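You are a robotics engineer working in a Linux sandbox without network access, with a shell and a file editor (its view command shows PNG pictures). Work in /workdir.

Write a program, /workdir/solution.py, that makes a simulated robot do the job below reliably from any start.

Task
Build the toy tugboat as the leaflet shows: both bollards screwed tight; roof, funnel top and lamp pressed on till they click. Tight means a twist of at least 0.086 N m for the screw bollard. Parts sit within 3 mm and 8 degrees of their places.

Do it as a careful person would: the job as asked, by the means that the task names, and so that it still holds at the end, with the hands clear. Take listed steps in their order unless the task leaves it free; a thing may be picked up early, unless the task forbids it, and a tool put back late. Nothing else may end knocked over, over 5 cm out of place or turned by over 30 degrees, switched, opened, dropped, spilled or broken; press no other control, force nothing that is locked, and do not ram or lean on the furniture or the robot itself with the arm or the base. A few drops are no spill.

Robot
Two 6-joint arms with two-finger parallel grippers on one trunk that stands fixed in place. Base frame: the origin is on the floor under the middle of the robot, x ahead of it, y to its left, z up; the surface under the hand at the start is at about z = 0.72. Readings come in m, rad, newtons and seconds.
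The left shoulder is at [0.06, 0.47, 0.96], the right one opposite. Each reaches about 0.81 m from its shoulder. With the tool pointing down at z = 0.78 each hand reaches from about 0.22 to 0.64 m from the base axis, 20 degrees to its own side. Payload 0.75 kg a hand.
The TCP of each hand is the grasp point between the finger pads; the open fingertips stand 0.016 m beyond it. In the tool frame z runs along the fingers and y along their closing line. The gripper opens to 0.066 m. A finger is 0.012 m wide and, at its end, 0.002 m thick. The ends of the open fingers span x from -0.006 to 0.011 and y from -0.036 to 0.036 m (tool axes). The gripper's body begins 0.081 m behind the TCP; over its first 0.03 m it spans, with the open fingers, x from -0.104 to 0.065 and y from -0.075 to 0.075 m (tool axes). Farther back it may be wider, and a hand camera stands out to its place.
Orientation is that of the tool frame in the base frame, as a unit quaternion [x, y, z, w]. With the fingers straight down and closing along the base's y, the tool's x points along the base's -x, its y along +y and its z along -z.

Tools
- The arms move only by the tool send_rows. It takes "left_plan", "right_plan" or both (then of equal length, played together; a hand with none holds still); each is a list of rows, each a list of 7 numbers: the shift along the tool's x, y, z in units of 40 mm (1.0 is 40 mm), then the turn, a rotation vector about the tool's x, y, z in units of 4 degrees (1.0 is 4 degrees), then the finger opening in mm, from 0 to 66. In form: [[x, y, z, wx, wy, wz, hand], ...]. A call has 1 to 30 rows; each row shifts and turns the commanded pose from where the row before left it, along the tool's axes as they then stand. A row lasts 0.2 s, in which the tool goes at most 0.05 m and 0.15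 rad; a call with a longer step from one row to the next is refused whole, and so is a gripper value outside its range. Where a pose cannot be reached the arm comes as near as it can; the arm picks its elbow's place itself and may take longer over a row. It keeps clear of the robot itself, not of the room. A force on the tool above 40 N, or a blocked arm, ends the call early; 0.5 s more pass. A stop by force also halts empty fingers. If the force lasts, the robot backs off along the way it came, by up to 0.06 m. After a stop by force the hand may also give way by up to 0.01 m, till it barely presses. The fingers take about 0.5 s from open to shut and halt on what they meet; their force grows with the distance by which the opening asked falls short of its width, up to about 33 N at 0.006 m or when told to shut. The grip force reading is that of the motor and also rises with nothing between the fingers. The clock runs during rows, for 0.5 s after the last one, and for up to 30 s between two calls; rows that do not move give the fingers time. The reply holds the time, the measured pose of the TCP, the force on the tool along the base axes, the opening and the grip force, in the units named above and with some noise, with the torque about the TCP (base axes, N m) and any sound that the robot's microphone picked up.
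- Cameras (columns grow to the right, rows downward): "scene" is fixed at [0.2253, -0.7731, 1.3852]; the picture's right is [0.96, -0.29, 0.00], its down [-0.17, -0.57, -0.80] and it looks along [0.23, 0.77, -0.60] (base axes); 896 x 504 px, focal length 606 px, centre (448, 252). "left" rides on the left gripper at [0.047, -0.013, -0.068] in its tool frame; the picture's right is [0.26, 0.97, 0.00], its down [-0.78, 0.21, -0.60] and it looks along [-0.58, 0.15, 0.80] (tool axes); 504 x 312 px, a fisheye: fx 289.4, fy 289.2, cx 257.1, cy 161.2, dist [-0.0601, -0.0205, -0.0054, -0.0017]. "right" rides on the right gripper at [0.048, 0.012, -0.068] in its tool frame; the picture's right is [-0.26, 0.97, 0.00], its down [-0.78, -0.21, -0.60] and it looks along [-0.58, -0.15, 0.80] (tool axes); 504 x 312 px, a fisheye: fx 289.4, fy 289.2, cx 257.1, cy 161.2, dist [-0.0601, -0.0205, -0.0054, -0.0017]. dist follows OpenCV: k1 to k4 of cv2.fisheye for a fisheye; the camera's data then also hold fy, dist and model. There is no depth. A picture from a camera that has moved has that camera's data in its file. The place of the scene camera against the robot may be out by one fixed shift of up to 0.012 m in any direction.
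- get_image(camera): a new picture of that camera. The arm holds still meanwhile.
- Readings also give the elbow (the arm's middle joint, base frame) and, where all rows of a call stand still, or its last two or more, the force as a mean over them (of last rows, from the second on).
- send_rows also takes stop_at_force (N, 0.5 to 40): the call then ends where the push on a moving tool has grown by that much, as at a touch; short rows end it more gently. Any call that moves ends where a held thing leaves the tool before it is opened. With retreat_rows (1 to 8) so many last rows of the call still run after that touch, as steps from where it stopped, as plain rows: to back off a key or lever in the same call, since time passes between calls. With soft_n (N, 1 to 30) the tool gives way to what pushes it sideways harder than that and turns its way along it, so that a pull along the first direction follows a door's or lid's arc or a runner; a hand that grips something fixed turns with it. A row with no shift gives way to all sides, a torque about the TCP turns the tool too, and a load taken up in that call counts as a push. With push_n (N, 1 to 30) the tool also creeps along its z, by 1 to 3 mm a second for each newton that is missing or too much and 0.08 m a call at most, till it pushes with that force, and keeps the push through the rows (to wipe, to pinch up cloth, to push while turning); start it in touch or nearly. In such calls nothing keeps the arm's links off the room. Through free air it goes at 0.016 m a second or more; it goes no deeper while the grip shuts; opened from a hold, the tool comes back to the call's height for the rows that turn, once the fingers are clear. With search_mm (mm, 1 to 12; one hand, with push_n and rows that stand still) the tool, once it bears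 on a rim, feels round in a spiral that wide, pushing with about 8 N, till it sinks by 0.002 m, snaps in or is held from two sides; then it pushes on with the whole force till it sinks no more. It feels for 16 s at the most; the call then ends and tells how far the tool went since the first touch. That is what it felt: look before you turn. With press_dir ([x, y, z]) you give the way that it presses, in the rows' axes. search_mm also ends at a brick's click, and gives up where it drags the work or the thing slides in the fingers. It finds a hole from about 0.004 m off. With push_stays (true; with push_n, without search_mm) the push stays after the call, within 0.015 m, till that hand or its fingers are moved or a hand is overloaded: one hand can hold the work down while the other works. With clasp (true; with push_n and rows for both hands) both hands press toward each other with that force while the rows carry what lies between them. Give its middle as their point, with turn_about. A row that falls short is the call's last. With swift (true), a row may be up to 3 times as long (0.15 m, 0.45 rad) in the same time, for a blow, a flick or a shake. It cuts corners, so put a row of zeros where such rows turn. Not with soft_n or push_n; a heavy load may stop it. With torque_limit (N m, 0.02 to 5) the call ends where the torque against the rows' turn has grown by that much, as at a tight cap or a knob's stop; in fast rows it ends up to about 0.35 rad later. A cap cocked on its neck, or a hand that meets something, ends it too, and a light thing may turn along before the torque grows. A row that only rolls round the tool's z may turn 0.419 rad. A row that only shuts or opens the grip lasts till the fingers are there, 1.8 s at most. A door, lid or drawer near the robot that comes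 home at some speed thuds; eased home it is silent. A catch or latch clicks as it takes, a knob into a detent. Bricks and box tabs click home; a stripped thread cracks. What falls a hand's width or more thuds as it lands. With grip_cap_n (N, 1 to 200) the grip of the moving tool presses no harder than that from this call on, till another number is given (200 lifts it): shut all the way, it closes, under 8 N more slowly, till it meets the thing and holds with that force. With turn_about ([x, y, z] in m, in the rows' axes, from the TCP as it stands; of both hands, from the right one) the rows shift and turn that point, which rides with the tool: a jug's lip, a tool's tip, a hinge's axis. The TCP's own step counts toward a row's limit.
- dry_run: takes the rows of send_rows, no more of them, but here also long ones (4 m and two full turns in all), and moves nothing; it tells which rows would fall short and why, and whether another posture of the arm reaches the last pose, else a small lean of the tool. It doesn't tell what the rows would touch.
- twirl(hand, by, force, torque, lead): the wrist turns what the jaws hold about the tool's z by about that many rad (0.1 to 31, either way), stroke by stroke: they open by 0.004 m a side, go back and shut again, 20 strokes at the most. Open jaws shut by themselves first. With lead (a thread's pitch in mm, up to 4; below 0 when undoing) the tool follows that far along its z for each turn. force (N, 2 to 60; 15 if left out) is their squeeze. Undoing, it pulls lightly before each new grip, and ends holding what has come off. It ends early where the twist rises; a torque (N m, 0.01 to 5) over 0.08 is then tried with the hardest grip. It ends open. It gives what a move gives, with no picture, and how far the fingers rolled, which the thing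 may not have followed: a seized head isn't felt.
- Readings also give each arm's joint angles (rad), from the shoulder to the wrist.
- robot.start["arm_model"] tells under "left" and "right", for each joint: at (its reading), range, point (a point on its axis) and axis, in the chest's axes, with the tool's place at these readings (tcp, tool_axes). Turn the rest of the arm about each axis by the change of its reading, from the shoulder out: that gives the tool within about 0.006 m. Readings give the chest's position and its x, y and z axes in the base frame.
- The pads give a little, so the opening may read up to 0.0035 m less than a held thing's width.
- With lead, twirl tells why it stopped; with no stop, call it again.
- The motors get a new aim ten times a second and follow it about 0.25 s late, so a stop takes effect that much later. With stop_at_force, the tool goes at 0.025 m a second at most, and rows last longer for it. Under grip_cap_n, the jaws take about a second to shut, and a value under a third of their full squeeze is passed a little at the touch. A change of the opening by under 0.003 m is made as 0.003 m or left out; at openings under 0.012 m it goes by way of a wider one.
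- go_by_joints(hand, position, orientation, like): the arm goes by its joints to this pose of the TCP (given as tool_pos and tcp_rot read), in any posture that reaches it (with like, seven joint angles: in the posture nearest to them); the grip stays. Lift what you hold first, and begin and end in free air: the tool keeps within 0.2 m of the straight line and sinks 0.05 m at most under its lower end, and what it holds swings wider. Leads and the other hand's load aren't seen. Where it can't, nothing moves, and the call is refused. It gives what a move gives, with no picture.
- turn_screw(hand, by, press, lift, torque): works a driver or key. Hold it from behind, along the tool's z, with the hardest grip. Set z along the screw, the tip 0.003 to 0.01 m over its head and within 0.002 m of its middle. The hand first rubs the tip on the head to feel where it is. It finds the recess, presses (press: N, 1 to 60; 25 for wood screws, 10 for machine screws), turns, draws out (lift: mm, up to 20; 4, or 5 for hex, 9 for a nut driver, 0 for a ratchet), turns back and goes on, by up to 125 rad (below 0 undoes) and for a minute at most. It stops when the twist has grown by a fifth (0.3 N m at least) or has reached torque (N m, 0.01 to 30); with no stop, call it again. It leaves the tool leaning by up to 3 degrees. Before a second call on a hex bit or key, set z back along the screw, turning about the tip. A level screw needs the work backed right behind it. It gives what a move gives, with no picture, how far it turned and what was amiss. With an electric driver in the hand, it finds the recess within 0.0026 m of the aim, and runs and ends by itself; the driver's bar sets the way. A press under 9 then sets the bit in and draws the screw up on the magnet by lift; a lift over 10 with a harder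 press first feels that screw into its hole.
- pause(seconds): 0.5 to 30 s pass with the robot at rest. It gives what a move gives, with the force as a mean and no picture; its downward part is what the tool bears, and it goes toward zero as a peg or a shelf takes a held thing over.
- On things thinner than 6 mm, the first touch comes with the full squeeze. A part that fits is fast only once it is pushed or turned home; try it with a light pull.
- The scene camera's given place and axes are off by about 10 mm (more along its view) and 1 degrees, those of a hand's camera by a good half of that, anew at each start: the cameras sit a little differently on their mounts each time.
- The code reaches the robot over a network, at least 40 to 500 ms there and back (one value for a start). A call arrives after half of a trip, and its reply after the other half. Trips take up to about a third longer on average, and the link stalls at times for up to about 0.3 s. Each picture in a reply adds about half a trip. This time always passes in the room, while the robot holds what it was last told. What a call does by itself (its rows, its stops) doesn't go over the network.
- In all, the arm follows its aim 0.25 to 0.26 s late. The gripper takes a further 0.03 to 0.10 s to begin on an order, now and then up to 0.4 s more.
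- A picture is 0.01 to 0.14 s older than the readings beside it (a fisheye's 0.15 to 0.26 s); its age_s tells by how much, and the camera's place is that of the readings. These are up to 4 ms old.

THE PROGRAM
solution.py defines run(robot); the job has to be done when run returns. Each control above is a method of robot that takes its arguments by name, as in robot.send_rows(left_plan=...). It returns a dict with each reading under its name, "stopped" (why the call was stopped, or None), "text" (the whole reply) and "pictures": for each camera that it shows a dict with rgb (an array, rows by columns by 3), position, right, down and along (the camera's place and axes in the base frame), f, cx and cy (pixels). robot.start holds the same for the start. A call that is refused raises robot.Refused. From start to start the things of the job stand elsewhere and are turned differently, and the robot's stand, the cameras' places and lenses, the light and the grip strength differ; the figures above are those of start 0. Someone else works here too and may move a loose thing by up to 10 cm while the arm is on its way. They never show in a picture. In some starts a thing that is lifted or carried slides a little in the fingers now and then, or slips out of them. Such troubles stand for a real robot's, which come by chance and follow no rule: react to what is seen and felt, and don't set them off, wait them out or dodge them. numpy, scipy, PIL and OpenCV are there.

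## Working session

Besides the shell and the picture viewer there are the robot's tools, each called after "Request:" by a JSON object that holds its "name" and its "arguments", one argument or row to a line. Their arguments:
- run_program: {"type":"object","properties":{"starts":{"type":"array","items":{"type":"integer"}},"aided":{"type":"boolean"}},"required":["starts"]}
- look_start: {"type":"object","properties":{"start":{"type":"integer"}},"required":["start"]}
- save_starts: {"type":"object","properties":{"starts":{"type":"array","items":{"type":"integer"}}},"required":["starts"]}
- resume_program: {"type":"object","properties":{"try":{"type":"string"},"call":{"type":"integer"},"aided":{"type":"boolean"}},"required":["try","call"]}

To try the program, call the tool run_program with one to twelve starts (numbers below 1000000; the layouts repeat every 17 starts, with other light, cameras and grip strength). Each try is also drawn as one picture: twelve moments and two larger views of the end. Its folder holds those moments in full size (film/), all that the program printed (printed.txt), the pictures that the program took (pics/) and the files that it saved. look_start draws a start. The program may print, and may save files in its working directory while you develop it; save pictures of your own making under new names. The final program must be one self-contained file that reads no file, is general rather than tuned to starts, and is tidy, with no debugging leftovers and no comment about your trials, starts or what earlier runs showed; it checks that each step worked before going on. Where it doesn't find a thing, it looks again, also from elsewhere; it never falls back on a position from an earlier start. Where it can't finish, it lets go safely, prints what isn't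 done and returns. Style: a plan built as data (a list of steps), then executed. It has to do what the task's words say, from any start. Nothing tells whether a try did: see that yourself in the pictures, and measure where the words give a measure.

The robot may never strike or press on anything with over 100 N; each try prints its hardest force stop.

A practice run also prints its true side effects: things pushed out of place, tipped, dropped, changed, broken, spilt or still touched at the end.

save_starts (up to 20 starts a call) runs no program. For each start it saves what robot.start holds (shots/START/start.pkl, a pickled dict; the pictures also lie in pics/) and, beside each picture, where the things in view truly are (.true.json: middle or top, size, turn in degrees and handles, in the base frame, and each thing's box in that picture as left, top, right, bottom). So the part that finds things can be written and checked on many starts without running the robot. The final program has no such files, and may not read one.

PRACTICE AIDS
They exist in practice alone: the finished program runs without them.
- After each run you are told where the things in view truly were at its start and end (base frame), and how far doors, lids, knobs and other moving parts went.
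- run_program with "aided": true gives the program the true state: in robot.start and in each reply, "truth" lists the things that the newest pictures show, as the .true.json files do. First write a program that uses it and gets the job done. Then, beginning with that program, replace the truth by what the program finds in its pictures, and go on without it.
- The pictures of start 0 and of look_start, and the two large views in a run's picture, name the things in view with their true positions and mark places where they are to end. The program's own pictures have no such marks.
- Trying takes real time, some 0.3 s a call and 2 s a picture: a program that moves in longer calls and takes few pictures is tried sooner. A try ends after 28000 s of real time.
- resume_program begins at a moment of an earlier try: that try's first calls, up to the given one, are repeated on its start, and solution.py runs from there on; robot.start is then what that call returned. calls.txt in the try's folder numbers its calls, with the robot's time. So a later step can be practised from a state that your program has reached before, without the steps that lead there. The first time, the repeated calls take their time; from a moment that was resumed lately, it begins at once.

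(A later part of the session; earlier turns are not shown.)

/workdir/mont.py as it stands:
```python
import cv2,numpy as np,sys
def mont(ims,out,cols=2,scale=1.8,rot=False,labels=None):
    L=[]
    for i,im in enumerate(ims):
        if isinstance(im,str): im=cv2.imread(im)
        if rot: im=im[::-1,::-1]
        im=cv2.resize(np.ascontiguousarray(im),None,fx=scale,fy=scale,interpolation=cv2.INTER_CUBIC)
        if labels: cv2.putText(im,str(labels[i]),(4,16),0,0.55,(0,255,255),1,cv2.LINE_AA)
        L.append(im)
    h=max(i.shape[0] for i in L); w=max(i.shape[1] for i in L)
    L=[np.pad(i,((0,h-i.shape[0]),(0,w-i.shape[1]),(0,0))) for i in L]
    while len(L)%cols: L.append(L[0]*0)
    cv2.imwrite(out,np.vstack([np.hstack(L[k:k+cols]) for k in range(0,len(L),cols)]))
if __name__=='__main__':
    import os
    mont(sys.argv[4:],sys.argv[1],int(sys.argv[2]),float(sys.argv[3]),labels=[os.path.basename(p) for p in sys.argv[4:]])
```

View /workdir/v/a.png

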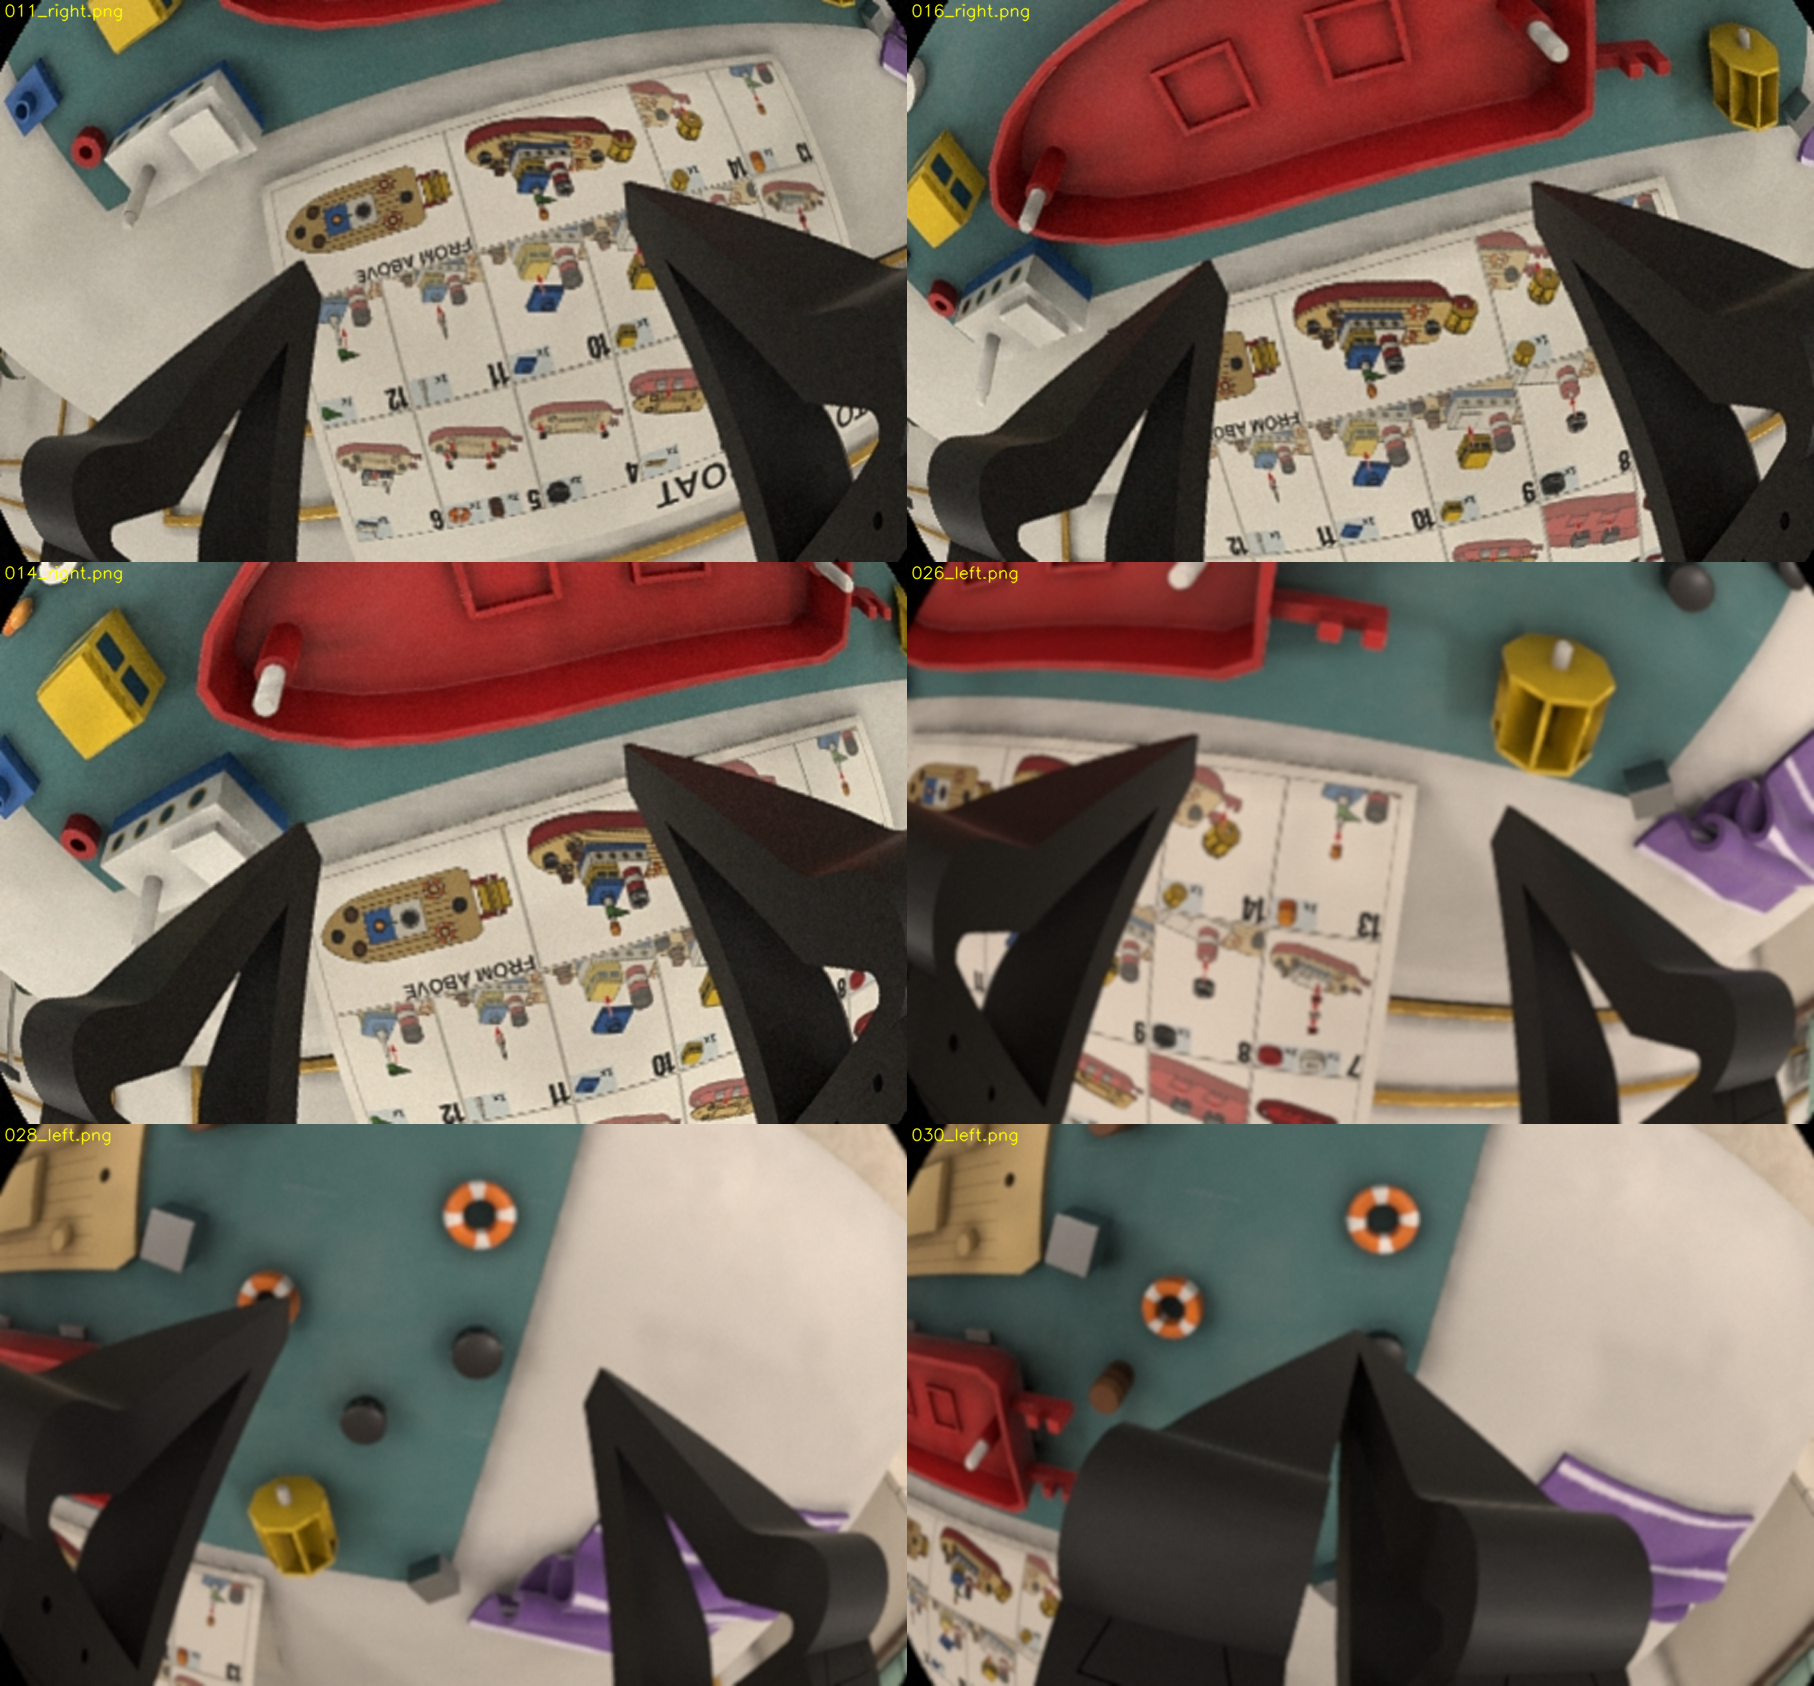

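```bash
cd /workdir; python3 -c "
import pickle,cv2,numpy as np
from mont import mont
ims=[];lab=[]
from scipy.spatial.transform import Rotation as Rot
for s in range(17):
    d=pickle.load(open(f'shots/{s}/start.pkl','rb'))
    for h in ['left','right']:
        p=d['pictures'][h]
        ims.append(p['rgb'][:,:,::-1]);lab.append(f'{s}{h}')
        m=d['arm_model'][h]
        R=np.array(m['tool_axes']).T
        R2=Rot.from_quat(d[h+'_tcp_rot']).as_matrix()
        c=R2.T@(p['position']-np.array(d[h+'_tool_pos']))
        P=np.array(m['point'])
        if s<6: print(s,h,c.round(4),(R2.T@p['right']).round(3),(R2.T@p['down']).round(3),(R2.T@p['along']).round(3),p['f'],p['cx'],p['cy'],p['dist'],np.linalg.norm(P[3]-P[1]).round(4),np.linalg.norm(P[5]-P[3]).round(4),(R.T@(np.array(m['tcp'])-P[5])).round(4))
mont(ims,'v/a.png',6,0.62,labels=lab)
"
```

```text
0 left [ 0.0476 -0.0125 -0.0677] [0.255 0.967 0.002] [-0.776  0.205 -0.597] [-0.577  0.151  0.802] 289.4 257.1 161.2 [-0.0601 -0.0205 -0.0054 -0.0017] 0.3059 0.3 [ 1.000e-04 -0.000e+00  1.998e-01]
0 right [ 0.0481  0.0127 -0.067 ] [-0.257  0.966 -0.   ] [-0.775 -0.206 -0.597] [-0.577 -0.153  0.802] 289.4 257.1 161.2 [-0.0601 -0.0205 -0.0054 -0.0017] 0.3058 0.3 [ 0.0002 -0.      0.1998]
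1 left [ 0.0475 -0.0125 -0.0671] [ 0.257  0.966 -0.   ] [-0.775  0.206 -0.597] [-0.577  0.154  0.802] 289.4 257.1 161.2 [-0.0601 -0.0205 -0.0054 -0.0017] 0.3059 0.3 [1.000e-04 0.000e+00 1.997e-01]
1 right [ 0.048   0.0125 -0.067 ] [-0.255  0.967 -0.001] [-0.776 -0.205 -0.596] [-0.577 -0.151  0.803] 289.4 257.1 161.2 [-0.0601 -0.0205 -0.0054 -0.0017] 0.3058 0.3001 [0.     0.     0.1998]
2 left [ 0.0478 -0.0131 -0.0674] [0.258 0.966 0.001] [-0.775  0.208 -0.598] [-0.577  0.153  0.802] 289.4 257.1 161.2 [-0.0601 -0.0205 -0.0054 -0.0017] 0.3058 0.3 [ 1.000e-04 -0.000e+00  1.997e-01]
2 right [ 0.047   0.0124 -0.0668] [-0.253  0.967 -0.   ] [-0.776 -0.203 -0.597] [-0.578 -0.151  0.802] 289.4 257.1 161.2 [-0.0601 -0.0205 -0.0054 -0.0017] 0.3059 0.2999 [1.000e-04 0.000e+00 1.998e-01]
3 left [ 0.0474 -0.0127 -0.0674] [ 0.256  0.967 -0.001] [-0.775  0.204 -0.598] [-0.578  0.154  0.801] 289.4 257.1 161.2 [-0.0601 -0.0205 -0.0054 -0.0017] 0.3058 0.2999 [ 0.     -0.      0.1998]
3 right [ 0.0469  0.0124 -0.0666] [-0.256  0.967 -0.003] [-0.775 -0.207 -0.597] [-0.578 -0.151  0.802] 289.4 257.1 161.2 [-0.0601 -0.0205 -0.0054 -0.0017] 0.3058 0.3 [1.000e-04 0.000e+00 1.998e-01]
4 left [ 0.0478 -0.0123 -0.0673] [ 0.256  0.967 -0.   ] [-0.775  0.205 -0.598] [-0.578  0.153  0.801] 289.4 257.1 161.2 [-0.0601 -0.0205 -0.0054 -0.0017] 0.3058 0.3 [ 0.0002 -0.      0.1998]
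4 right [ 0.0478  0.0127 -0.0672] [-0.254  0.967 -0.001] [-0.776 -0.204 -0.597] [-0.577 -0.151  0.803] 289.4 257.1 161.2 [-0.0601 -0.0205 -0.0054 -0.0017] 0.3059 0.3 [0.     0.     0.1997]
5 left [ 0.0475 -0.0127 -0.0673] [0.258 0.966 0.001] [-0.775  0.207 -0.596] [-0.577  0.153  0.803] 289.4 257.1 161.2 [-0.0601 -0.0205 -0.0054 -0.0017] 0.3058 0.3001 [0.0002 0.     0.1997]
5 right [ 0.047   0.0123 -0.067 ] [-0.254  0.967 -0.002] [-0.776 -0.205 -0.596] [-0.577 -0.15   0.803] 289.4 257.1 161.2 [-0.0601 -0.0205 -0.0054 -0.0017] 0.3059 0.3 [1.000e-04 0.000e+00 1.997e-01]
```

View /workdir/v/a.png

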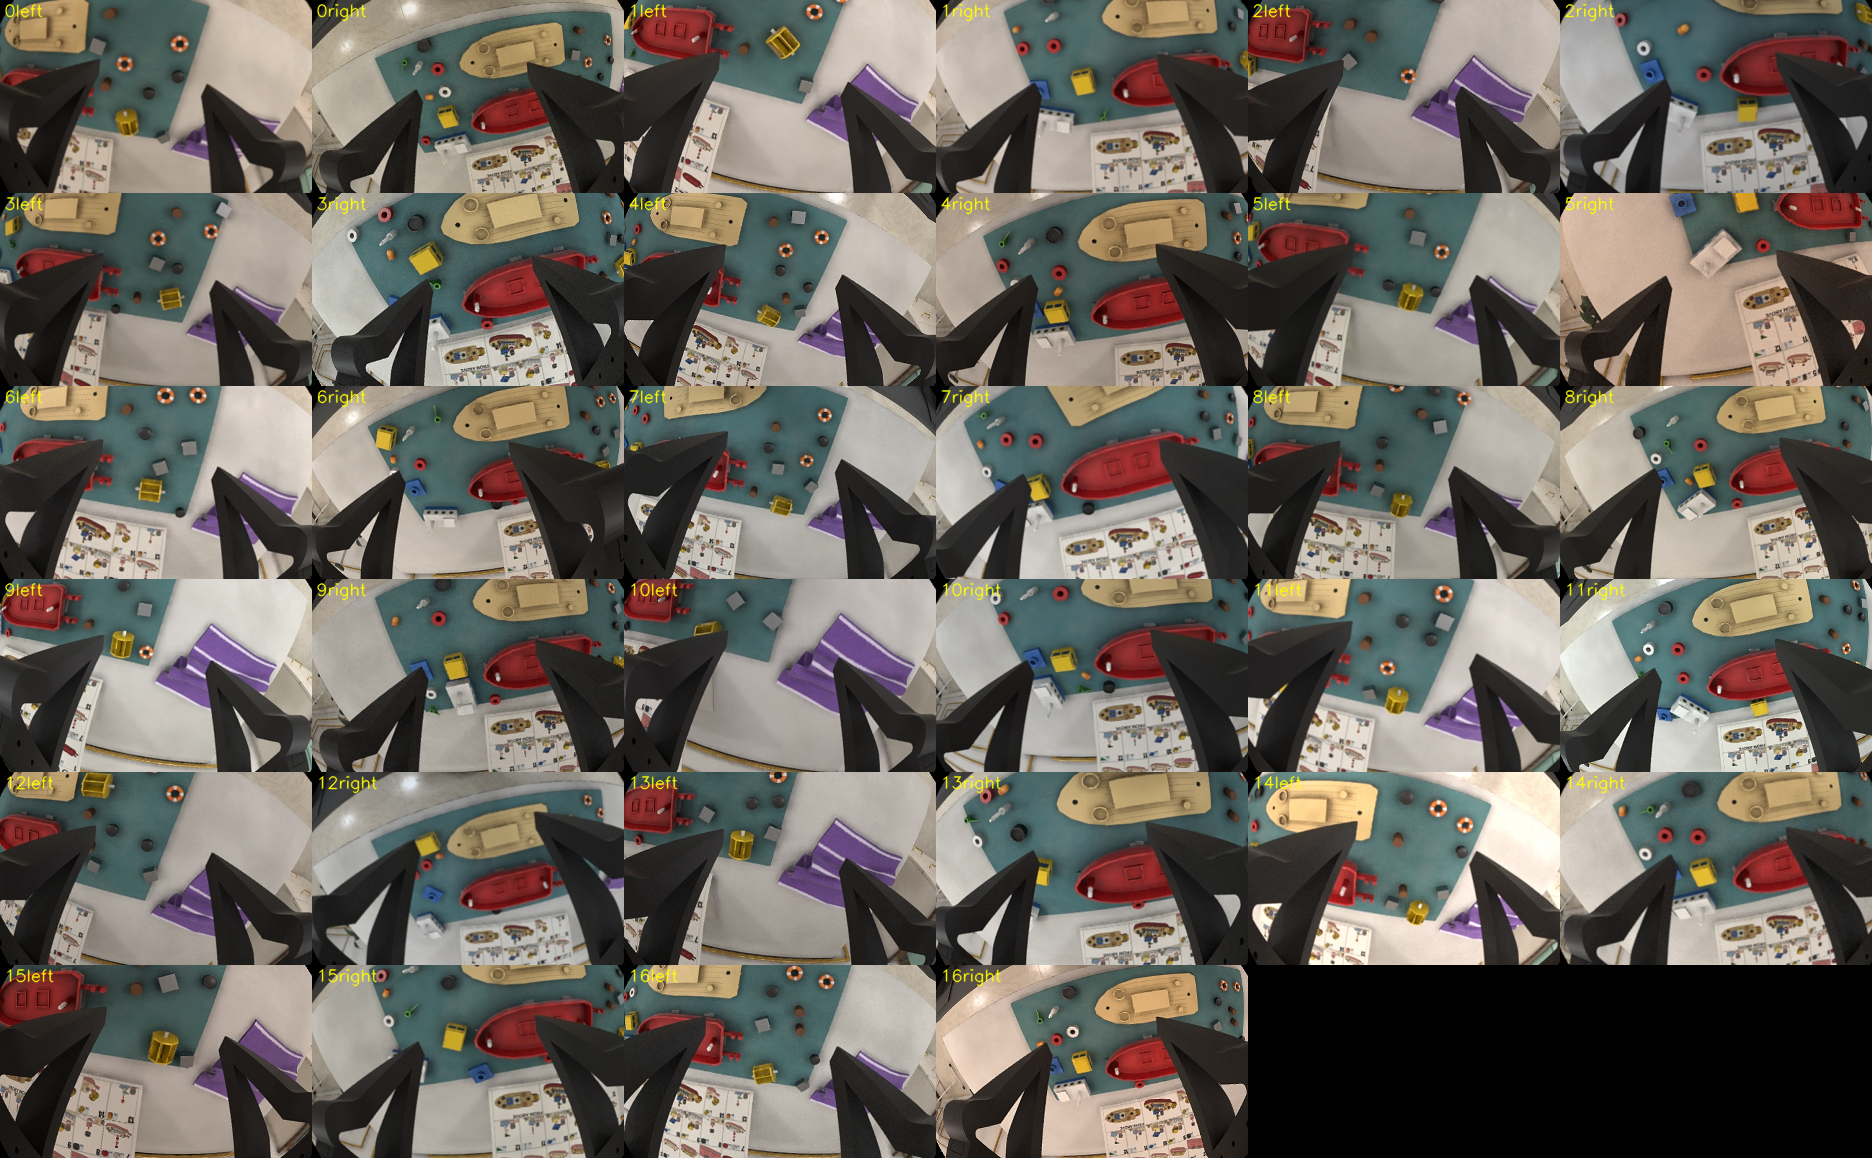

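```bash
mkdir -p /workdir/dev; cd /workdir/dev; cat > kin.py <<'EOF'
import numpy as np
from scipy.spatial.transform import Rotation as Rot
def rx(a): c,s=np.cos(a),np.sin(a); return np.array([[1,0,0],[0,c,-s],[0,s,c]])
def ry(a): c,s=np.cos(a),np.sin(a); return np.array([[c,0,s],[0,1,0],[-s,0,c]])
def rz(a): c,s=np.cos(a),np.sin(a); return np.array([[c,-s,0],[s,c,0],[0,0,1]])
TOOL=np.array([[0,0,1.],[0,1,0],[-1,0,0]])
SH={'left':np.array([0.06,0.47,0.96]),'right':np.array([0.06,-0.47,0.96])}
SG={'left':-1,'right':1}
L1=np.hypot(0.06,0.3);A1=np.arctan2(0.06,0.3);L2=0.3;L3=0.1998
LO=np.array([-3.054,-1.815,0.0349,-3.054,-1.8326,-3.054]);HI=np.array([3.054,1.2217,3.1067,3.054,2.199,3.054])
def from_reading(h,q):
    s=SG[h]; return np.array([s*q[0],q[1],q[3],s*q[4],q[5],s*q[6]])
def fk(h,q):
    A=rz(q[0])@ry(q[1]); e=SH[h]+A@[0.06,0,0.3]
    B=A@ry(q[2]-np.pi/2); w=e+B@[L2,0,0]
    R=B@rx(q[3])@ry(q[4])@rx(q[5])@TOOL
    return w+R[:,2]*L3,R
def ik(h,p,R):
    w=p-R[:,2]*L3-SH[h]
    az=np.arctan2(w[1],w[0]); r=np.hypot(w[0],w[1]); d=np.hypot(r,w[2])
    c=(L1**2+d*d-L2**2)/(2*L1*d)
    if abs(c)>1: return None
    a=np.arctan2(r,w[2])-np.arccos(c); q2=a-A1
    q3=np.arctan2(r-L1*np.sin(a),w[2]-L1*np.cos(a))-q2
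    M=(rz(az)@ry(q2+q3-np.pi/2)).T@R@TOOL.T
    q5=np.arccos(np.clip(M[0,0],-1,1)); q4=np.arctan2(M[1,0],-M[2,0]); q6=np.arctan2(M[0,1],M[0,2])
    return np.array([az,q2,q3,q4,q5,q6])
def ok(h,p,R,m=0.02):
    q=ik(h,p,R); return q is not None and np.all(q>LO+m) and np.all(q<HI-m)
DOWN=np.diag([-1.,1,-1])
def tool_rot(yaw,tilt,tilt_az=None):
    """yaw: heading of tool -x; tilt outward toward tilt_az"""
    if tilt_az is None: tilt_az=yaw
    return rz(tilt_az)@ry(-tilt)@rz(-tilt_az)@rz(yaw)@DOWN
def rows_to(p0,R0,p1,R1,g,step=0.03,rot=0.12):
    rv=Rot.from_matrix(R0.T@R1).as_rotvec()
    n=int(max(1,np.ceil(np.linalg.norm(p1-p0)/step),np.ceil(np.linalg.norm(rv)/rot)))
    rows=[];R=R0
    for i in range(n):
        rows.append(list(R.T@(p1-p0)/n/0.04)+list(np.degrees(rv/n)/4)+[g])
        R=R@Rot.from_rotvec(rv/n).as_matrix()
    return [[float(x) for x in r] for r in rows]
def pose(r,h): return np.array(r[h+'_tool_pos']),Rot.from_quat(r[h+'_tcp_rot']).as_matrix()
EOF
python3 -c "
from kin import *
import pickle
L=pickle.load(open('../runs/002_start0/log.pkl','rb'))
for t,r in L:
    if t=='go':
      for h in ['right','left']:
        q=from_reading(h,r[h+'_joint angles']); p,R=fk(h,q); pm,Rm=pose(r,h)
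        print(h,q.round(3),((p-pm)*1000).round(1),np.degrees(Rot.from_matrix(R@Rm.T).as_rotvec()).round(2),(ik(h,pm,Rm)-q).round(3), r['text'][:100] if 'short' in r['text'] else '')
print(L[8][1]['text']); print(L[8][1].keys())
import cv2
d=pickle.load(open('../shots/16/start.pkl','rb')); cv2.imwrite('../v/a.png',cv2.resize(d['pictures']['scene']['rgb'][:,:,::-1],None,fx=2,fy=2,interpolation=cv2.INTER_CUBIC))
"; cat ../shots/16/pics/000_scene.true.json
```

```text
right [0.831 0.522 1.019 0.    1.606 0.833] [ 0.   0.4 -0.7] [0.   0.09 0.11] [ 0.    -0.002  0.001 -0.001 -0.     0.002] 
left [-0.73   0.23   1.546 -0.     1.389 -0.726] [ 0.1 -0.5  0.2] [-0.02 -0.03 -0.  ] [ 0.001 -0.001  0.002 -0.    -0.     0.001] 
right [0.829 0.524 1.016 0.002 1.606 0.833] [ 0.1  0.1 -0.4] [0.01 0.03 0.  ] [ 0.    -0.001 -0.    -0.     0.001  0.   ] 
left [-0.73   0.23   1.546 -0.     1.389 -0.726] [ 0.1 -0.4  0.2] [-0.02 -0.03 -0.  ] [ 0.001 -0.     0.002 -0.    -0.     0.001] 
right [0.829 0.524 1.014 0.002 1.606 0.833] [0.3 0.2 0.1] [0.09 0.06 0.  ] [ 0.001 -0.001  0.002 -0.002 -0.001  0.001] 
left [-0.73   0.23   1.546 -0.     1.389 -0.726] [ 0.1 -0.4  0.2] [-0.02 -0.03 -0.  ] [ 0.001 -0.     0.002 -0.    -0.     0.001] 
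right [0.829 0.524 1.014 0.002 1.606 0.833] [0.2 0.2 0.1] [0.09 0.06 0.  ] [ 0.001 -0.001  0.002 -0.002 -0.     0.001] 
left [-0.73   0.23   1.546 -0.     1.389 -0.726] [ 0.1 -0.4  0.2] [-0.02 -0.03 -0.  ] [ 0.001 -0.     0.002 -0.    -0.     0.001] 
right [0.829 0.525 1.012 0.002 1.606 0.833] [ 0.1  0.4 -0. ] [0.13 0.02 0.  ] [ 0.    -0.001  0.001 -0.002  0.001  0.   ] 
left [-0.396 -0.117  1.909 -0.005  1.349 -0.398] [ 0.4 -0.4  0.4] [-0.04 -0.04 -0.17] [ 0.    -0.001  0.003  0.    -0.001 -0.003] 
right [ 0.709  0.702  0.796 -0.161  1.452  0.714] [ 0.2  0.4 -0.9] [-0.08  0.04  0.03] [-0.001 -0.003  0.003  0.001 -0.001  0.   ] 
left [-0.396 -0.119  1.913 -0.005  1.349 -0.398] [ 0.4 -0.4  0.5] [ 0.   -0.05 -0.05] [ 0.001 -0.001  0.003 -0.    -0.001  0.   ] 
right [ 0.658  1.012  0.257 -0.213  1.58   0.632] [ 0.1 -0.2 -0.5] [-0.09  0.11  0.02] [ 0.    -0.014  0.028 -0.    -0.015  0.004] clock: 9.6
left_tool_pos: [0.3508, 0.3476, 0.9982]
left_tcp_rot: [-0.002, 1.0, -0.002, -0.003]
left_
left [-0.394 -0.119  1.915 -0.007  1.349 -0.398] [ 0.2 -0.1  0. ] [-0.06 -0.01  0.09] [-0.001 -0.     0.     0.001  0.001  0.001] clock: 9.6
left_tool_pos: [0.3508, 0.3476, 0.9982]
left_tcp_rot: [-0.002, 1.0, -0.002, -0.003]
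left_
right [ 0.681  0.829  0.944 -0.251  1.112  0.764] [ 0.2  0.3 -0.4] [-0.    0.05  0.09] [ 0.    -0.002  0.003 -0.001 -0.001  0.002] 
left [-0.394 -0.119  1.915 -0.007  1.349 -0.396] [ 0.4 -0.2  0.1] [-0.06 -0.01 -0.03] [-0.001 -0.001  0.001  0.001  0.    -0.001] 
right [ 0.81   1.159  0.258 -0.264  1.468  0.805] [ 0.1  0.  -0.8] [-0.15  0.03 -0.02] [-0.    -0.018  0.034  0.001 -0.018  0.004] clock: 13.2
left_tool_pos: [0.3505, 0.3479, 0.9981]
left_tcp_rot: [-0.002, 1.0, -0.002, -0.003]
left
left [-0.394 -0.119  1.915 -0.007  1.349 -0.396] [ 0.5 -0.4  0.1] [-0.06 -0.01 -0.03] [-0.    -0.001  0.002  0.001  0.    -0.001] clock: 13.2
left_tool_pos: [0.3505, 0.3479, 0.9981]
left_tcp_rot: [-0.002, 1.0, -0.002, -0.003]
left
right [ 0.81   1.155  0.257 -0.264  1.475  0.805] [-0.3  0.3 -0.4] [-0.01 -0.    0.04] [-0.001  0.006 -0.014  0.     0.007 -0.002] clock: 14.4
left_tool_pos: [0.3504, 0.3478, 0.9981]
left_tcp_rot: [-0.002, 1.0, -0.002, -0.003]
left
left [-0.394 -0.119  1.916 -0.007  1.349 -0.396] [ 0.3 -0.2 -0.2] [-0.03  0.04 -0.03] [-0.    -0.002  0.001  0.001  0.    -0.001] clock: 14.4
left_tool_pos: [0.3504, 0.3478, 0.9981]
left_tcp_rot: [-0.002, 1.0, -0.002, -0.003]
left
right [0.593 0.138 1.963 0.045 1.087 0.571] [1.  0.3 0.3] [-0.04 -0.09 -0.11] [ 0.    -0.002  0.003  0.002 -0.001 -0.003] 
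left [-0.394 -0.12   1.916 -0.007  1.349 -0.396] [ 0.5 -0.2  0.1] [ 0.06 -0.01 -0.14] [ 0.001 -0.002  0.002 -0.001 -0.001 -0.001] 
right [0.593 0.134 1.97  0.047 1.087 0.569] [0.6 0.4 0.1] [ 0.07 -0.01 -0.05] [ 0.    -0.002  0.003 -0.001 -0.     0.   ] clock: 21.4
left_tool_pos: [0.568, 0.0913, 0.9557]
left_tcp_rot: [-0.002, 0.983, 0.0, 0.184]
left_fo
left [-0.716  1.04   0.257  0.241  1.562 -0.686] [ 0.2 -0.2 -0.8] [ 0.12  0.03 -0.08] [ 0.    -0.014  0.025 -0.001 -0.012 -0.004] clock: 21.4
left_tool_pos: [0.568, 0.0913, 0.9557]
left_tcp_rot: [-0.002, 0.983, 0.0, 0.184]
left_fo
right [0.593 0.134 1.97  0.047 1.087 0.569] [0.7 0.6 0.2] [ 0.07 -0.01 -0.05] [ 0.    -0.002  0.004 -0.001 -0.001 -0.   ] 
left [-0.721  0.953  0.702  0.257  1.234 -0.771] [-0.1 -0.1 -1.1] [ 0.16  0.03 -0.11] [ 0.001 -0.003  0.002 -0.001 -0.001 -0.001] 
right [0.593 0.134 1.972 0.047 1.087 0.569] [ 0.4  0.4 -0.4] [ 0.    0.08 -0.05] [ 0.    -0.003  0.002 -0.001 -0.001 -0.   ] 
left [-0.567  0.367  1.649 -0.033  1.178 -0.555] [ 0.1 -0.1 -0.7] [ 0.02  0.14 -0.03] [-0.    -0.003  0.001  0.001 -0.001 -0.001] 
right [0.593 0.133 1.972 0.047 1.087 0.569] [ 0.5  0.6 -0. ] [ 0.04  0.04 -0.05] [-0.    -0.002  0.003 -0.001 -0.001 -0.001] 
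left [-0.567  0.363  1.655 -0.033  1.178 -0.553] [-0.1 -0.1 -0.4] [ 0.07  0.12 -0.15] [ 0.    -0.002  0.002 -0.    -0.002 -0.002] 
clock: 9.6
left_tool_pos: [0.3508, 0.3476, 0.9982]
left_tcp_rot: [-0.002, 1.0, -0.002, -0.003]
left_force: [1.6, -0.8, -0.3]
left_ft_torque: [0.02, 0.02, 0.0]
left_opening: 0.0661
left_grip_force: 0.0
left_joint angles: [0.394, -0.119, 0.0, 1.915, 0.007, 1.349, 0.398]
left_elbow: [0.082, 0.4612, 1.2651]
right_tool_pos: [0.5833, -0.1186, 0.9708]
right_tcp_rot: [0.004, 0.984, 0.004, 0.18]
right_force: [-2.1, -0.9, -0.6]
right_ft_torque: [0.0, 0.01, -0.03]
right_opening: 0.0661
right_grip_force: 0.0
right_joint angles: [0.658, 1.012, 0.0, 0.257, -0.213, 1.58, 0.632]
right_elbow: [0.2861, -0.2951, 1.068]
right hand out of reach, approached as far as the arm can: row 3 (row 3: the arm is stretched; short by 0.011 m and 0.017 rad)
right joints allow a turn about the tool's z of: [2.443, -3.665]
chest position: [0.0001, 0.0001, 0.96]
chest axes: [[1.0, 0.0, 0.0], [0.0, 1.0, 0.0], [0.0, 0.0, 1.0]]
dict_keys(['stopped', 'text', 'clock', 'left_tool_pos', 'left_tcp_rot', 'left_force', 'left_ft_torque', 'left_opening', 'left_grip_force', 'left_joint angles', 'left_elbow', 'right_tool_pos', 'right_tcp_rot', 'right_force', 'right_ft_torque', 'right_opening', 'right_grip_force', 'right_joint angles', 'right_elbow', 'right hand out of reach, approached as far as the arm can', "right joints allow a turn about the tool's z of", 'chest position', 'chest axes', 'truth', 'pictures'])
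{"time_s": 0.0, "things": [{"name": "ballast weight", "centre": [0.61, 0.374, 0.738], "size": [0.028, 0.028, 0.02], "yaw": -38.0, "tilt": 0, "foot_top_z": [0.728, 0.748], "box": [510, 175, 527, 191]}, {"name": "ballast weight", "centre": [0.455, 0.238, 0.738], "size": [0.028, 0.028, 0.02], "yaw": -154.0, "tilt": 0, "foot_top_z": [0.728, 0.748], "box": [452, 217, 473, 237]}, {"name": "toy tug deck", "centre": [0.355, 0.035, 0.737], "size": [0.27, 0.116, 0.019], "yaw": -89.0, "tilt": 0, "foot_top_z": [0.728, 0.747], "box": [384, 253, 473, 373]}, {"name": "toy tug cabin", "centre": [0.575, -0.23, 0.771], "size": [0.1, 0.056, 0.087], "yaw": -88.0, "tilt": 0, "foot_top_z": [0.728, 0.815], "box": [596, 359, 677, 457]}, {"name": "wheelhouse", "centre": [0.485, -0.17, 0.746], "size": [0.042, 0.048, 0.036], "yaw": -88.0, "tilt": 0, "foot_top_z": [0.728, 0.764], "box": [530, 366, 577, 412]}, {"name": "red funnel ring", "centre": [0.609, -0.025, 0.735], "size": [0.03, 0.03, 0.014], "yaw": 11.0, "tilt": 0, "foot_top_z": [0.728, 0.742], "box": [584, 300, 604, 319]}, {"name": "white funnel ring", "centre": [0.394, -0.168, 0.735], "size": [0.03, 0.03, 0.014], "yaw": 168.0, "tilt": 0, "foot_top_z": [0.728, 0.742], "box": [476, 391, 499, 415]}, {"name": "red funnel ring", "centre": [0.405, -0.217, 0.735], "size": [0.03, 0.03, 0.014], "yaw": -95.0, "tilt": 0, "foot_top_z": [0.728, 0.742], "box": [493, 419, 518, 445]}, {"name": "toy mast", "centre": [0.325, -0.192, 0.761], "size": [0.014, 0.014, 0.066], "yaw": -83.0, "tilt": 0, "foot_top_z": [0.728, 0.794], "box": [435, 396, 446, 434]}, {"name": "pennant", "centre": [0.328, -0.238, 0.737], "size": [0.039, 0.014, 0.018], "yaw": 0.0, "tilt": 0, "foot_top_z": [0.728, 0.746], "box": [434, 445, 466, 463]}, {"name": "life ring", "centre": [0.33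, 0.345, 0.733], "size": [0.032, 0.032, 0.011], "yaw": -91.0, "tilt": 0, "foot_top_z": [0.728, 0.739], "box": [381, 200, 397, 212]}, {"name": "toy barrel", "centre": [0.449, 0.319, 0.742], "size": [0.02, 0.02, 0.028], "yaw": -101.0, "tilt": 0, "foot_top_z": [0.728, 0.756], "box": [445, 195, 455, 212]}, {"name": "life ring", "centre": [0.33, 0.277, 0.733], "size": [0.032, 0.032, 0.011], "yaw": -83.0, "tilt": 0, "foot_top_z": [0.728, 0.739], "box": [386, 219, 403, 232]}, {"name": "toy barrel", "centre": [0.408, 0.306, 0.742], "size": [0.02, 0.02, 0.028], "yaw": -166.0, "tilt": 0, "foot_top_z": [0.728, 0.756], "box": [426, 200, 436, 217]}, {"name": "paddle wheel", "centre": [0.582, 0.265, 0.751], "size": [0.046, 0.066, 0.046], "yaw": 27.0, "tilt": 0, "foot_top_z": [0.728, 0.774], "box": [506, 190, 540, 223]}, {"name": "screw bollard", "centre": [0.52, 0.378, 0.738], "size": [0.026, 0.026, 0.02], "yaw": -60.0, "tilt": 0, "foot_top_z": [0.728, 0.748], "box": [471, 180, 483, 193]}]}
```

View /workdir/v/a.png

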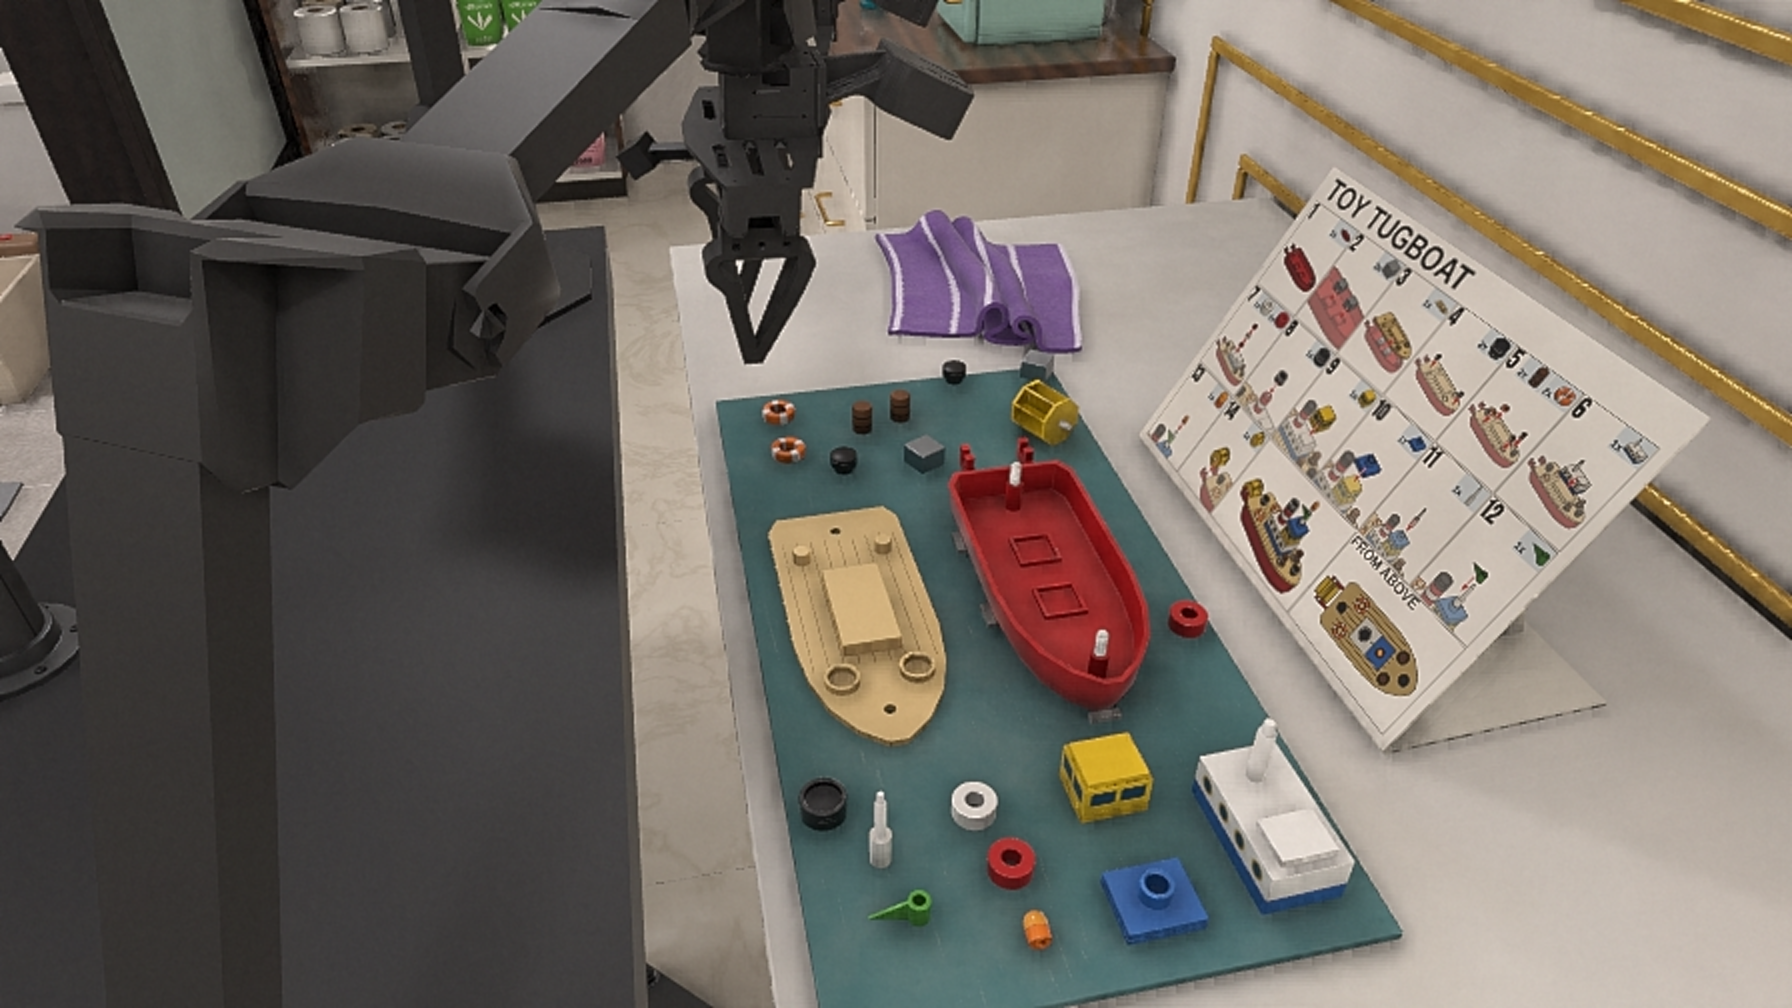

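```bash
cd /workdir/dev; python3 -c "
import pickle,numpy as np
d=pickle.load(open('../shots/16/start.pkl','rb')); p=d['pictures']['scene']
def bp(u,v,z):
    r=p['along']+p['right']*(u/2-p['cx'])/p['f']+p['down']*(v/2-p['cy'])/p['f']
    return (p['position']+r*(z-p['position'][2])/r[2]).round(3)
for n,u,v,z in [('white',974,805,.735),('red',1011,862,.735),('top',823,803,.738),('lamp',1037,930,.735),('roof',1155,900,.733),('boll',843,460,.738),('bollk',954,372,.738),('wt',924,453,.738),('stern',1013,508,.735),('bow',1098,675,.735),('p1',1035,550,.735),('p2',1060,601,.735),('leaf',1385,748,.725),('leaf2',1140,437,.725)]: print(n,bp(u,v,z))
"
cd ..; cat > solution.py <<'EOF'
import sys; sys.path.insert(0,'/workdir/dev')
from kin import *
import pickle
LO[2]=0.27
def run(robot):
    LOG=[]
    last=robot.start
    cmd={h:pose(last,h) for h in('left','right')}
    def go(h,p,R,g=66):
        nonlocal last
        p=np.array(p,float)
        rows=rows_to(*cmd[h],p,R,g)
        rows+= [[0,0,0,0,0,0,g]]*2
        for k in range(0,len(rows),30):
            last=robot.send_rows(**{h+'_plan':rows[k:k+30]})
            if last['stopped'] or 'reach' in last['text']: print('PROBLEM',last['text'])
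        cmd[h]=(p,R)
        LOG.append(('go',h,p,R,last))
    def pic(h,tag):
        r=robot.get_image(camera=h); LOG.append(('pic',h,tag,last,r))
    def view(h,tag,T,dyaw,tilt,ext,zmin):
        T=np.array(T); az=np.arctan2(T[1]-SH[h][1],T[0]-SH[h][0])
        for t in np.arange(tilt,50,3):
            R=tool_rot(az+np.radians(dyaw),np.radians(t),az)
            cam=np.array([0.0475,SG[h]*0.0126,-0.0673]); aim=np.array([0.004,0,0.012])
            d=(aim-cam)/np.linalg.norm(aim-cam)
            for e in np.arange(ext,0.2,0.005):
                p=T-R@(aim+d*e)
                if p[2]>=zmin: break
            if ok(h,p,R):
                if np.linalg.norm(cmd[h][0]-p)>0.05:
                    for a,b in ((cmd[h]),(p,R)):
                        up=np.array([a[0],a[1],max(a[2],0.86)])
                        if ok(h,up,b): go(h,up,b)
                go(h,p,R); pic(h,tag); return
        print('no view',tag,dyaw,tilt)
    go('left',[0.3,0.4,1.0],DOWN)
    for tag,T,zmin in [('top',(0.305,-0.14,0.738),0.825),('mast',(0.325,-0.192,0.76),0.825),('pennant',(0.328,-0.238,0.737),0.825),('lamp',(0.39,-0.275,0.735),0.78),
        ('rings',(0.40,-0.19,0.735),0.79),('roof',(0.47,-0.27,0.735),0.785),('wheelhouse',(0.485,-0.17,0.746),0.80),('cabin',(0.575,-0.23,0.77),0.85),
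        ('bow',(0.505,-0.03,0.76),0.82),('deckbow',(0.355,-0.05,0.735),0.79),('deckmid',(0.355,0.03,0.735),0.79)]:
        for dyaw,tilt in ((0,-20),(0,20),(70,0),(-70,0),(140,0)):
            view('right',tag,T,dyaw,tilt,0.02,zmin)
    go('right',[0.35,-0.1,0.9],DOWN)
    go('right',[0.3,-0.4,1.0],DOWN)
    for tag,T,zmin in [('life',(0.33,0.29,0.733),0.785),('boll',(0.375,0.23,0.738),0.785),('barrel',(0.408,0.306,0.742),0.79),('weight',(0.455,0.238,0.738),0.79),
        ('wheel',(0.582,0.265,0.751),0.81),('fork',(0.505,0.21,0.755),0.82),('stern',(0.505,0.16,0.76),0.82),('hullmid',(0.505,0.08,0.74),0.82),('deckstern',(0.355,0.13,0.735),0.79),('deckmid',(0.355,0.03,0.735),0.79)]:
        for dyaw,tilt in ((0,-20),(0,20),(70,0),(-70,0),(-140,0)):
            view('left',tag,T,dyaw,tilt,0.02,zmin)
    pickle.dump(LOG,open('log.pkl','wb'))
EOF
```

```text
white [ 0.388 -0.174  0.735]
red [ 0.398 -0.222  0.735]
top [ 0.29  -0.153  0.738]
lamp [ 0.4   -0.272  0.735]
roof [ 0.478 -0.267  0.733]
boll [0.375 0.235 0.738]
bollk [0.518 0.368 0.738]
wt [0.452 0.23  0.738]
stern [0.51  0.133 0.735]
bow [ 0.51  -0.078  0.735]
p1 [0.51  0.073 0.735]
p2 [0.51  0.007 0.735]
leaf [ 0.688 -0.182  0.725]
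leaf2 [0.67  0.229 0.725]
```

```bash
cd /workdir; sed -i "s/(0.305,-0.14,0.738)/(0.296,-0.147,0.738)/; s/(0.39,-0.275,0.735)/(0.406,-0.267,0.735)/; s/(0.47,-0.27,0.735)/(0.484,-0.261,0.735)/; s/(0.375,0.23,0.738)/(0.378,0.242,0.738)/; s/(0.505,-0.03,0.76)/(0.515,-0.06,0.76)/; s/(0.505,0.21,0.755)/(0.515,0.19,0.755)/; s/(0.505,0.16,0.76)/(0.515,0.14,0.76)/; s/(0.505,0.08,0.74)/(0.515,0.07,0.74)/" solution.py
```

```text
(no output)
```

Request:
{"name": "run_program", "arguments": {
  "starts": [16]
}}

```text
start 16: the program ran to its end; ended at 510 s after 299 calls; force stops 5, the hardest at 52 N; side effects: none; picture: runs/003_start16/film.png
truly, at the start (base frame, m): ballast weight middle [0.61, 0.374, 0.738], turned -38.0 degrees; ballast weight middle [0.455, 0.238, 0.738], turned -154.0 degrees; toy tug deck middle [0.355, 0.035, 0.737], turned -89.0 degrees; toy tug cabin middle [0.575, -0.23, 0.771], turned -88.0 degrees; wheelhouse middle [0.485, -0.17, 0.746], turned -88.0 degrees; red funnel ring middle [0.609, -0.025, 0.735], turned 11.0 degrees; white funnel ring middle [0.394, -0.168, 0.735], turned 168.0 degrees; red funnel ring middle [0.405, -0.217, 0.735], turned -95.0 degrees; toy mast middle [0.325, -0.192, 0.761], turned -83.0 degrees; pennant middle [0.328, -0.238, 0.737], turned 0.0 degrees; life ring middle [0.33, 0.345, 0.733], turned -91.0 degrees; toy barrel middle [0.449, 0.319, 0.742], turned -101.0 degrees; life ring middle [0.33, 0.277, 0.733], turned -83.0 degrees; toy barrel middle [0.408, 0.306, 0.742], turned -166.0 degrees; paddle wheel middle [0.582, 0.265, 0.751], turned 27.0 degrees; screw bollard middle [0.52, 0.378, 0.738], turned -60.0 degrees
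truly, at the end (base frame, m): ballast weight middle [0.61, 0.374, 0.738], turned -38.0 degrees; ballast weight middle [0.455, 0.238, 0.738], turned -154.0 degrees; toy tug deck middle [0.355, 0.035, 0.737], turned -89.0 degrees; toy tug cabin middle [0.575, -0.23, 0.771], turned -88.0 degrees; wheelhouse middle [0.485, -0.17, 0.746], turned -88.0 degrees; white funnel ring middle [0.394, -0.168, 0.735], turned 167.0 degrees; red funnel ring middle [0.405, -0.217, 0.735], turned -95.0 degrees; toy mast middle [0.344, -0.157, 0.735], turned -29.0 degrees; pennant middle [0.328, -0.238, 0.737], turned 0.0 degrees; paddle wheel middle [0.582, 0.265, 0.751], turned 27.0 degrees; screw bollard middle [0.52, 0.378, 0.738], turned -60.0 degrees; screw bollard middle [0.378, 0.242, 0.738], turned 154.0 degrees; wheelhouse roof middle [0.485, -0.26, 0.739], turned -89.0 degrees; funnel top middle [0.294, -0.146, 0.736], turned 78.0 degrees; masthead lamp middle [0.404, -0.265, 0.735], turned -172.0 degrees; teal work board middle [0.45, 0.04, 0.727], turned -90.0 degrees
right_force: [1.3, 0.3, -1.2]
right_ft_torque: [0.01, 0.03, 0.02]
right_opening: 0.0659
right_grip_force: 0.0
right_joint angles: [0.806, 0.899, 0.0, 1.663, 0.161, 1.791, 3.054]
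right_elbow: [0.248, -0.274, 1.1002]
right hand out of reach, approached as far as the arm can: row 4 (row 4: joint 6 at its end (1 is at the shoulder); short by 0.001 m and 0.122 rad)
right joints allow a turn about the tool's z of: [0.0, -6.109]
chest position: [0.0, -0.0001, 0.9601]
chest axes: [[1.0, 0.0, 0.0], [0.0, 1.0, 0.0], [0.0, 0.0, 1.0]]
stops so far: 5, the hardest at 52 N
PROBLEM clock: 213.1
left_tool_pos: [0.2985, 0.3991, 1.0014]
left_tcp_rot: [-0.001, 1.0, -0.003, 0.0]
left_force: [-0.4, 0.3, -0.2]
left_ft_torque: [0.0, -0.01, 0.03]
left_opening: 0.0659
left_grip_force: 0.1
left_joint angles: [0.284, -0.344, 0.0, 2.121, 0.005, 1.365, 0.284]
left_elbow: [0.017, 0.4829, 1.262]
right_tool_pos: [0.2113, -0.2676, 0.7804]
right_tcp_rot: [0.752, 0.326, -0.558, 0.13]
right_force: [0.8, 1.8, -1.8]
right_ft_torque: [0.04, 0.01, 0.01]
right_opening: 0.0659
right_grip_force: 0.0
right_joint angles: [0.805, 0.899, 0.0, 1.665, 0.161, 1.791, 3.054]
right_elbow: [0.248, -0.274, 1.1002]
right hand out of reach, approached as far as the arm can: row 1 (row 1: joint 6 at its end (1 is at the shoulder); short by 0.002 m and 0.122 rad)
right joints allow a turn about the tool's z of: [0.0, -6.109]
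chest position: [0.0, -0.0001, 0.9601]
chest axes: [[1.0, 0.0, 0.0], [0.0, 1.0, 0.0], [0.0, 0.0, 1.0]]
stops so far: 5, the hardest at 52 N
PROBLEM clock: 220.9
left_tool_pos: [0.2985, 0.3991, 1.0014]
left_tcp_rot: [-0.001, 1.0, -0.003, 0.0]
left_force: [1.1, -0.4, -0.9]
left_ft_torque: [0.0, 0.01, 0.01]
left_opening: 0.0659
left_grip_force: 0.0
left_joint angles: [0.284, -0.344, 0.0, 2.121, 0.005, 1.365, 0.284]
left_elbow: [0.017, 0.4829, 1.262]
right_tool_pos: [0.3586, -0.3231, 0.8672]
right_tcp_rot: [-0.192, 0.798, -0.222, -0.527]
right_force: [-3.0, -1.7, 1.2]
right_ft_torque: [0.02, -0.07, -0.01]
right_opening: 0.0659
right_grip_force: 0.0
right_joint angles: [0.522, 0.883, 0.0, 1.281, -0.131, 2.189, 0.045]
right_elbow: [0.294, -0.3358, 1.1039]
right hand out of reach, approached as far as the arm can: row 1 (row 1: joint 5 at its end (1 is at the shoulder); short by 0.02 m and 0.0 rad)
right joints allow a turn about the tool's z of: [2.967, -2.967]
chest position: [0.0, -0.0001, 0.9601]
chest axes: [[1.0, 0.0, 0.0], [0.0, 1.0, 0.0], [0.0, 0.0, 1.0]]
stops so far: 5, the hardest at 52 N
```

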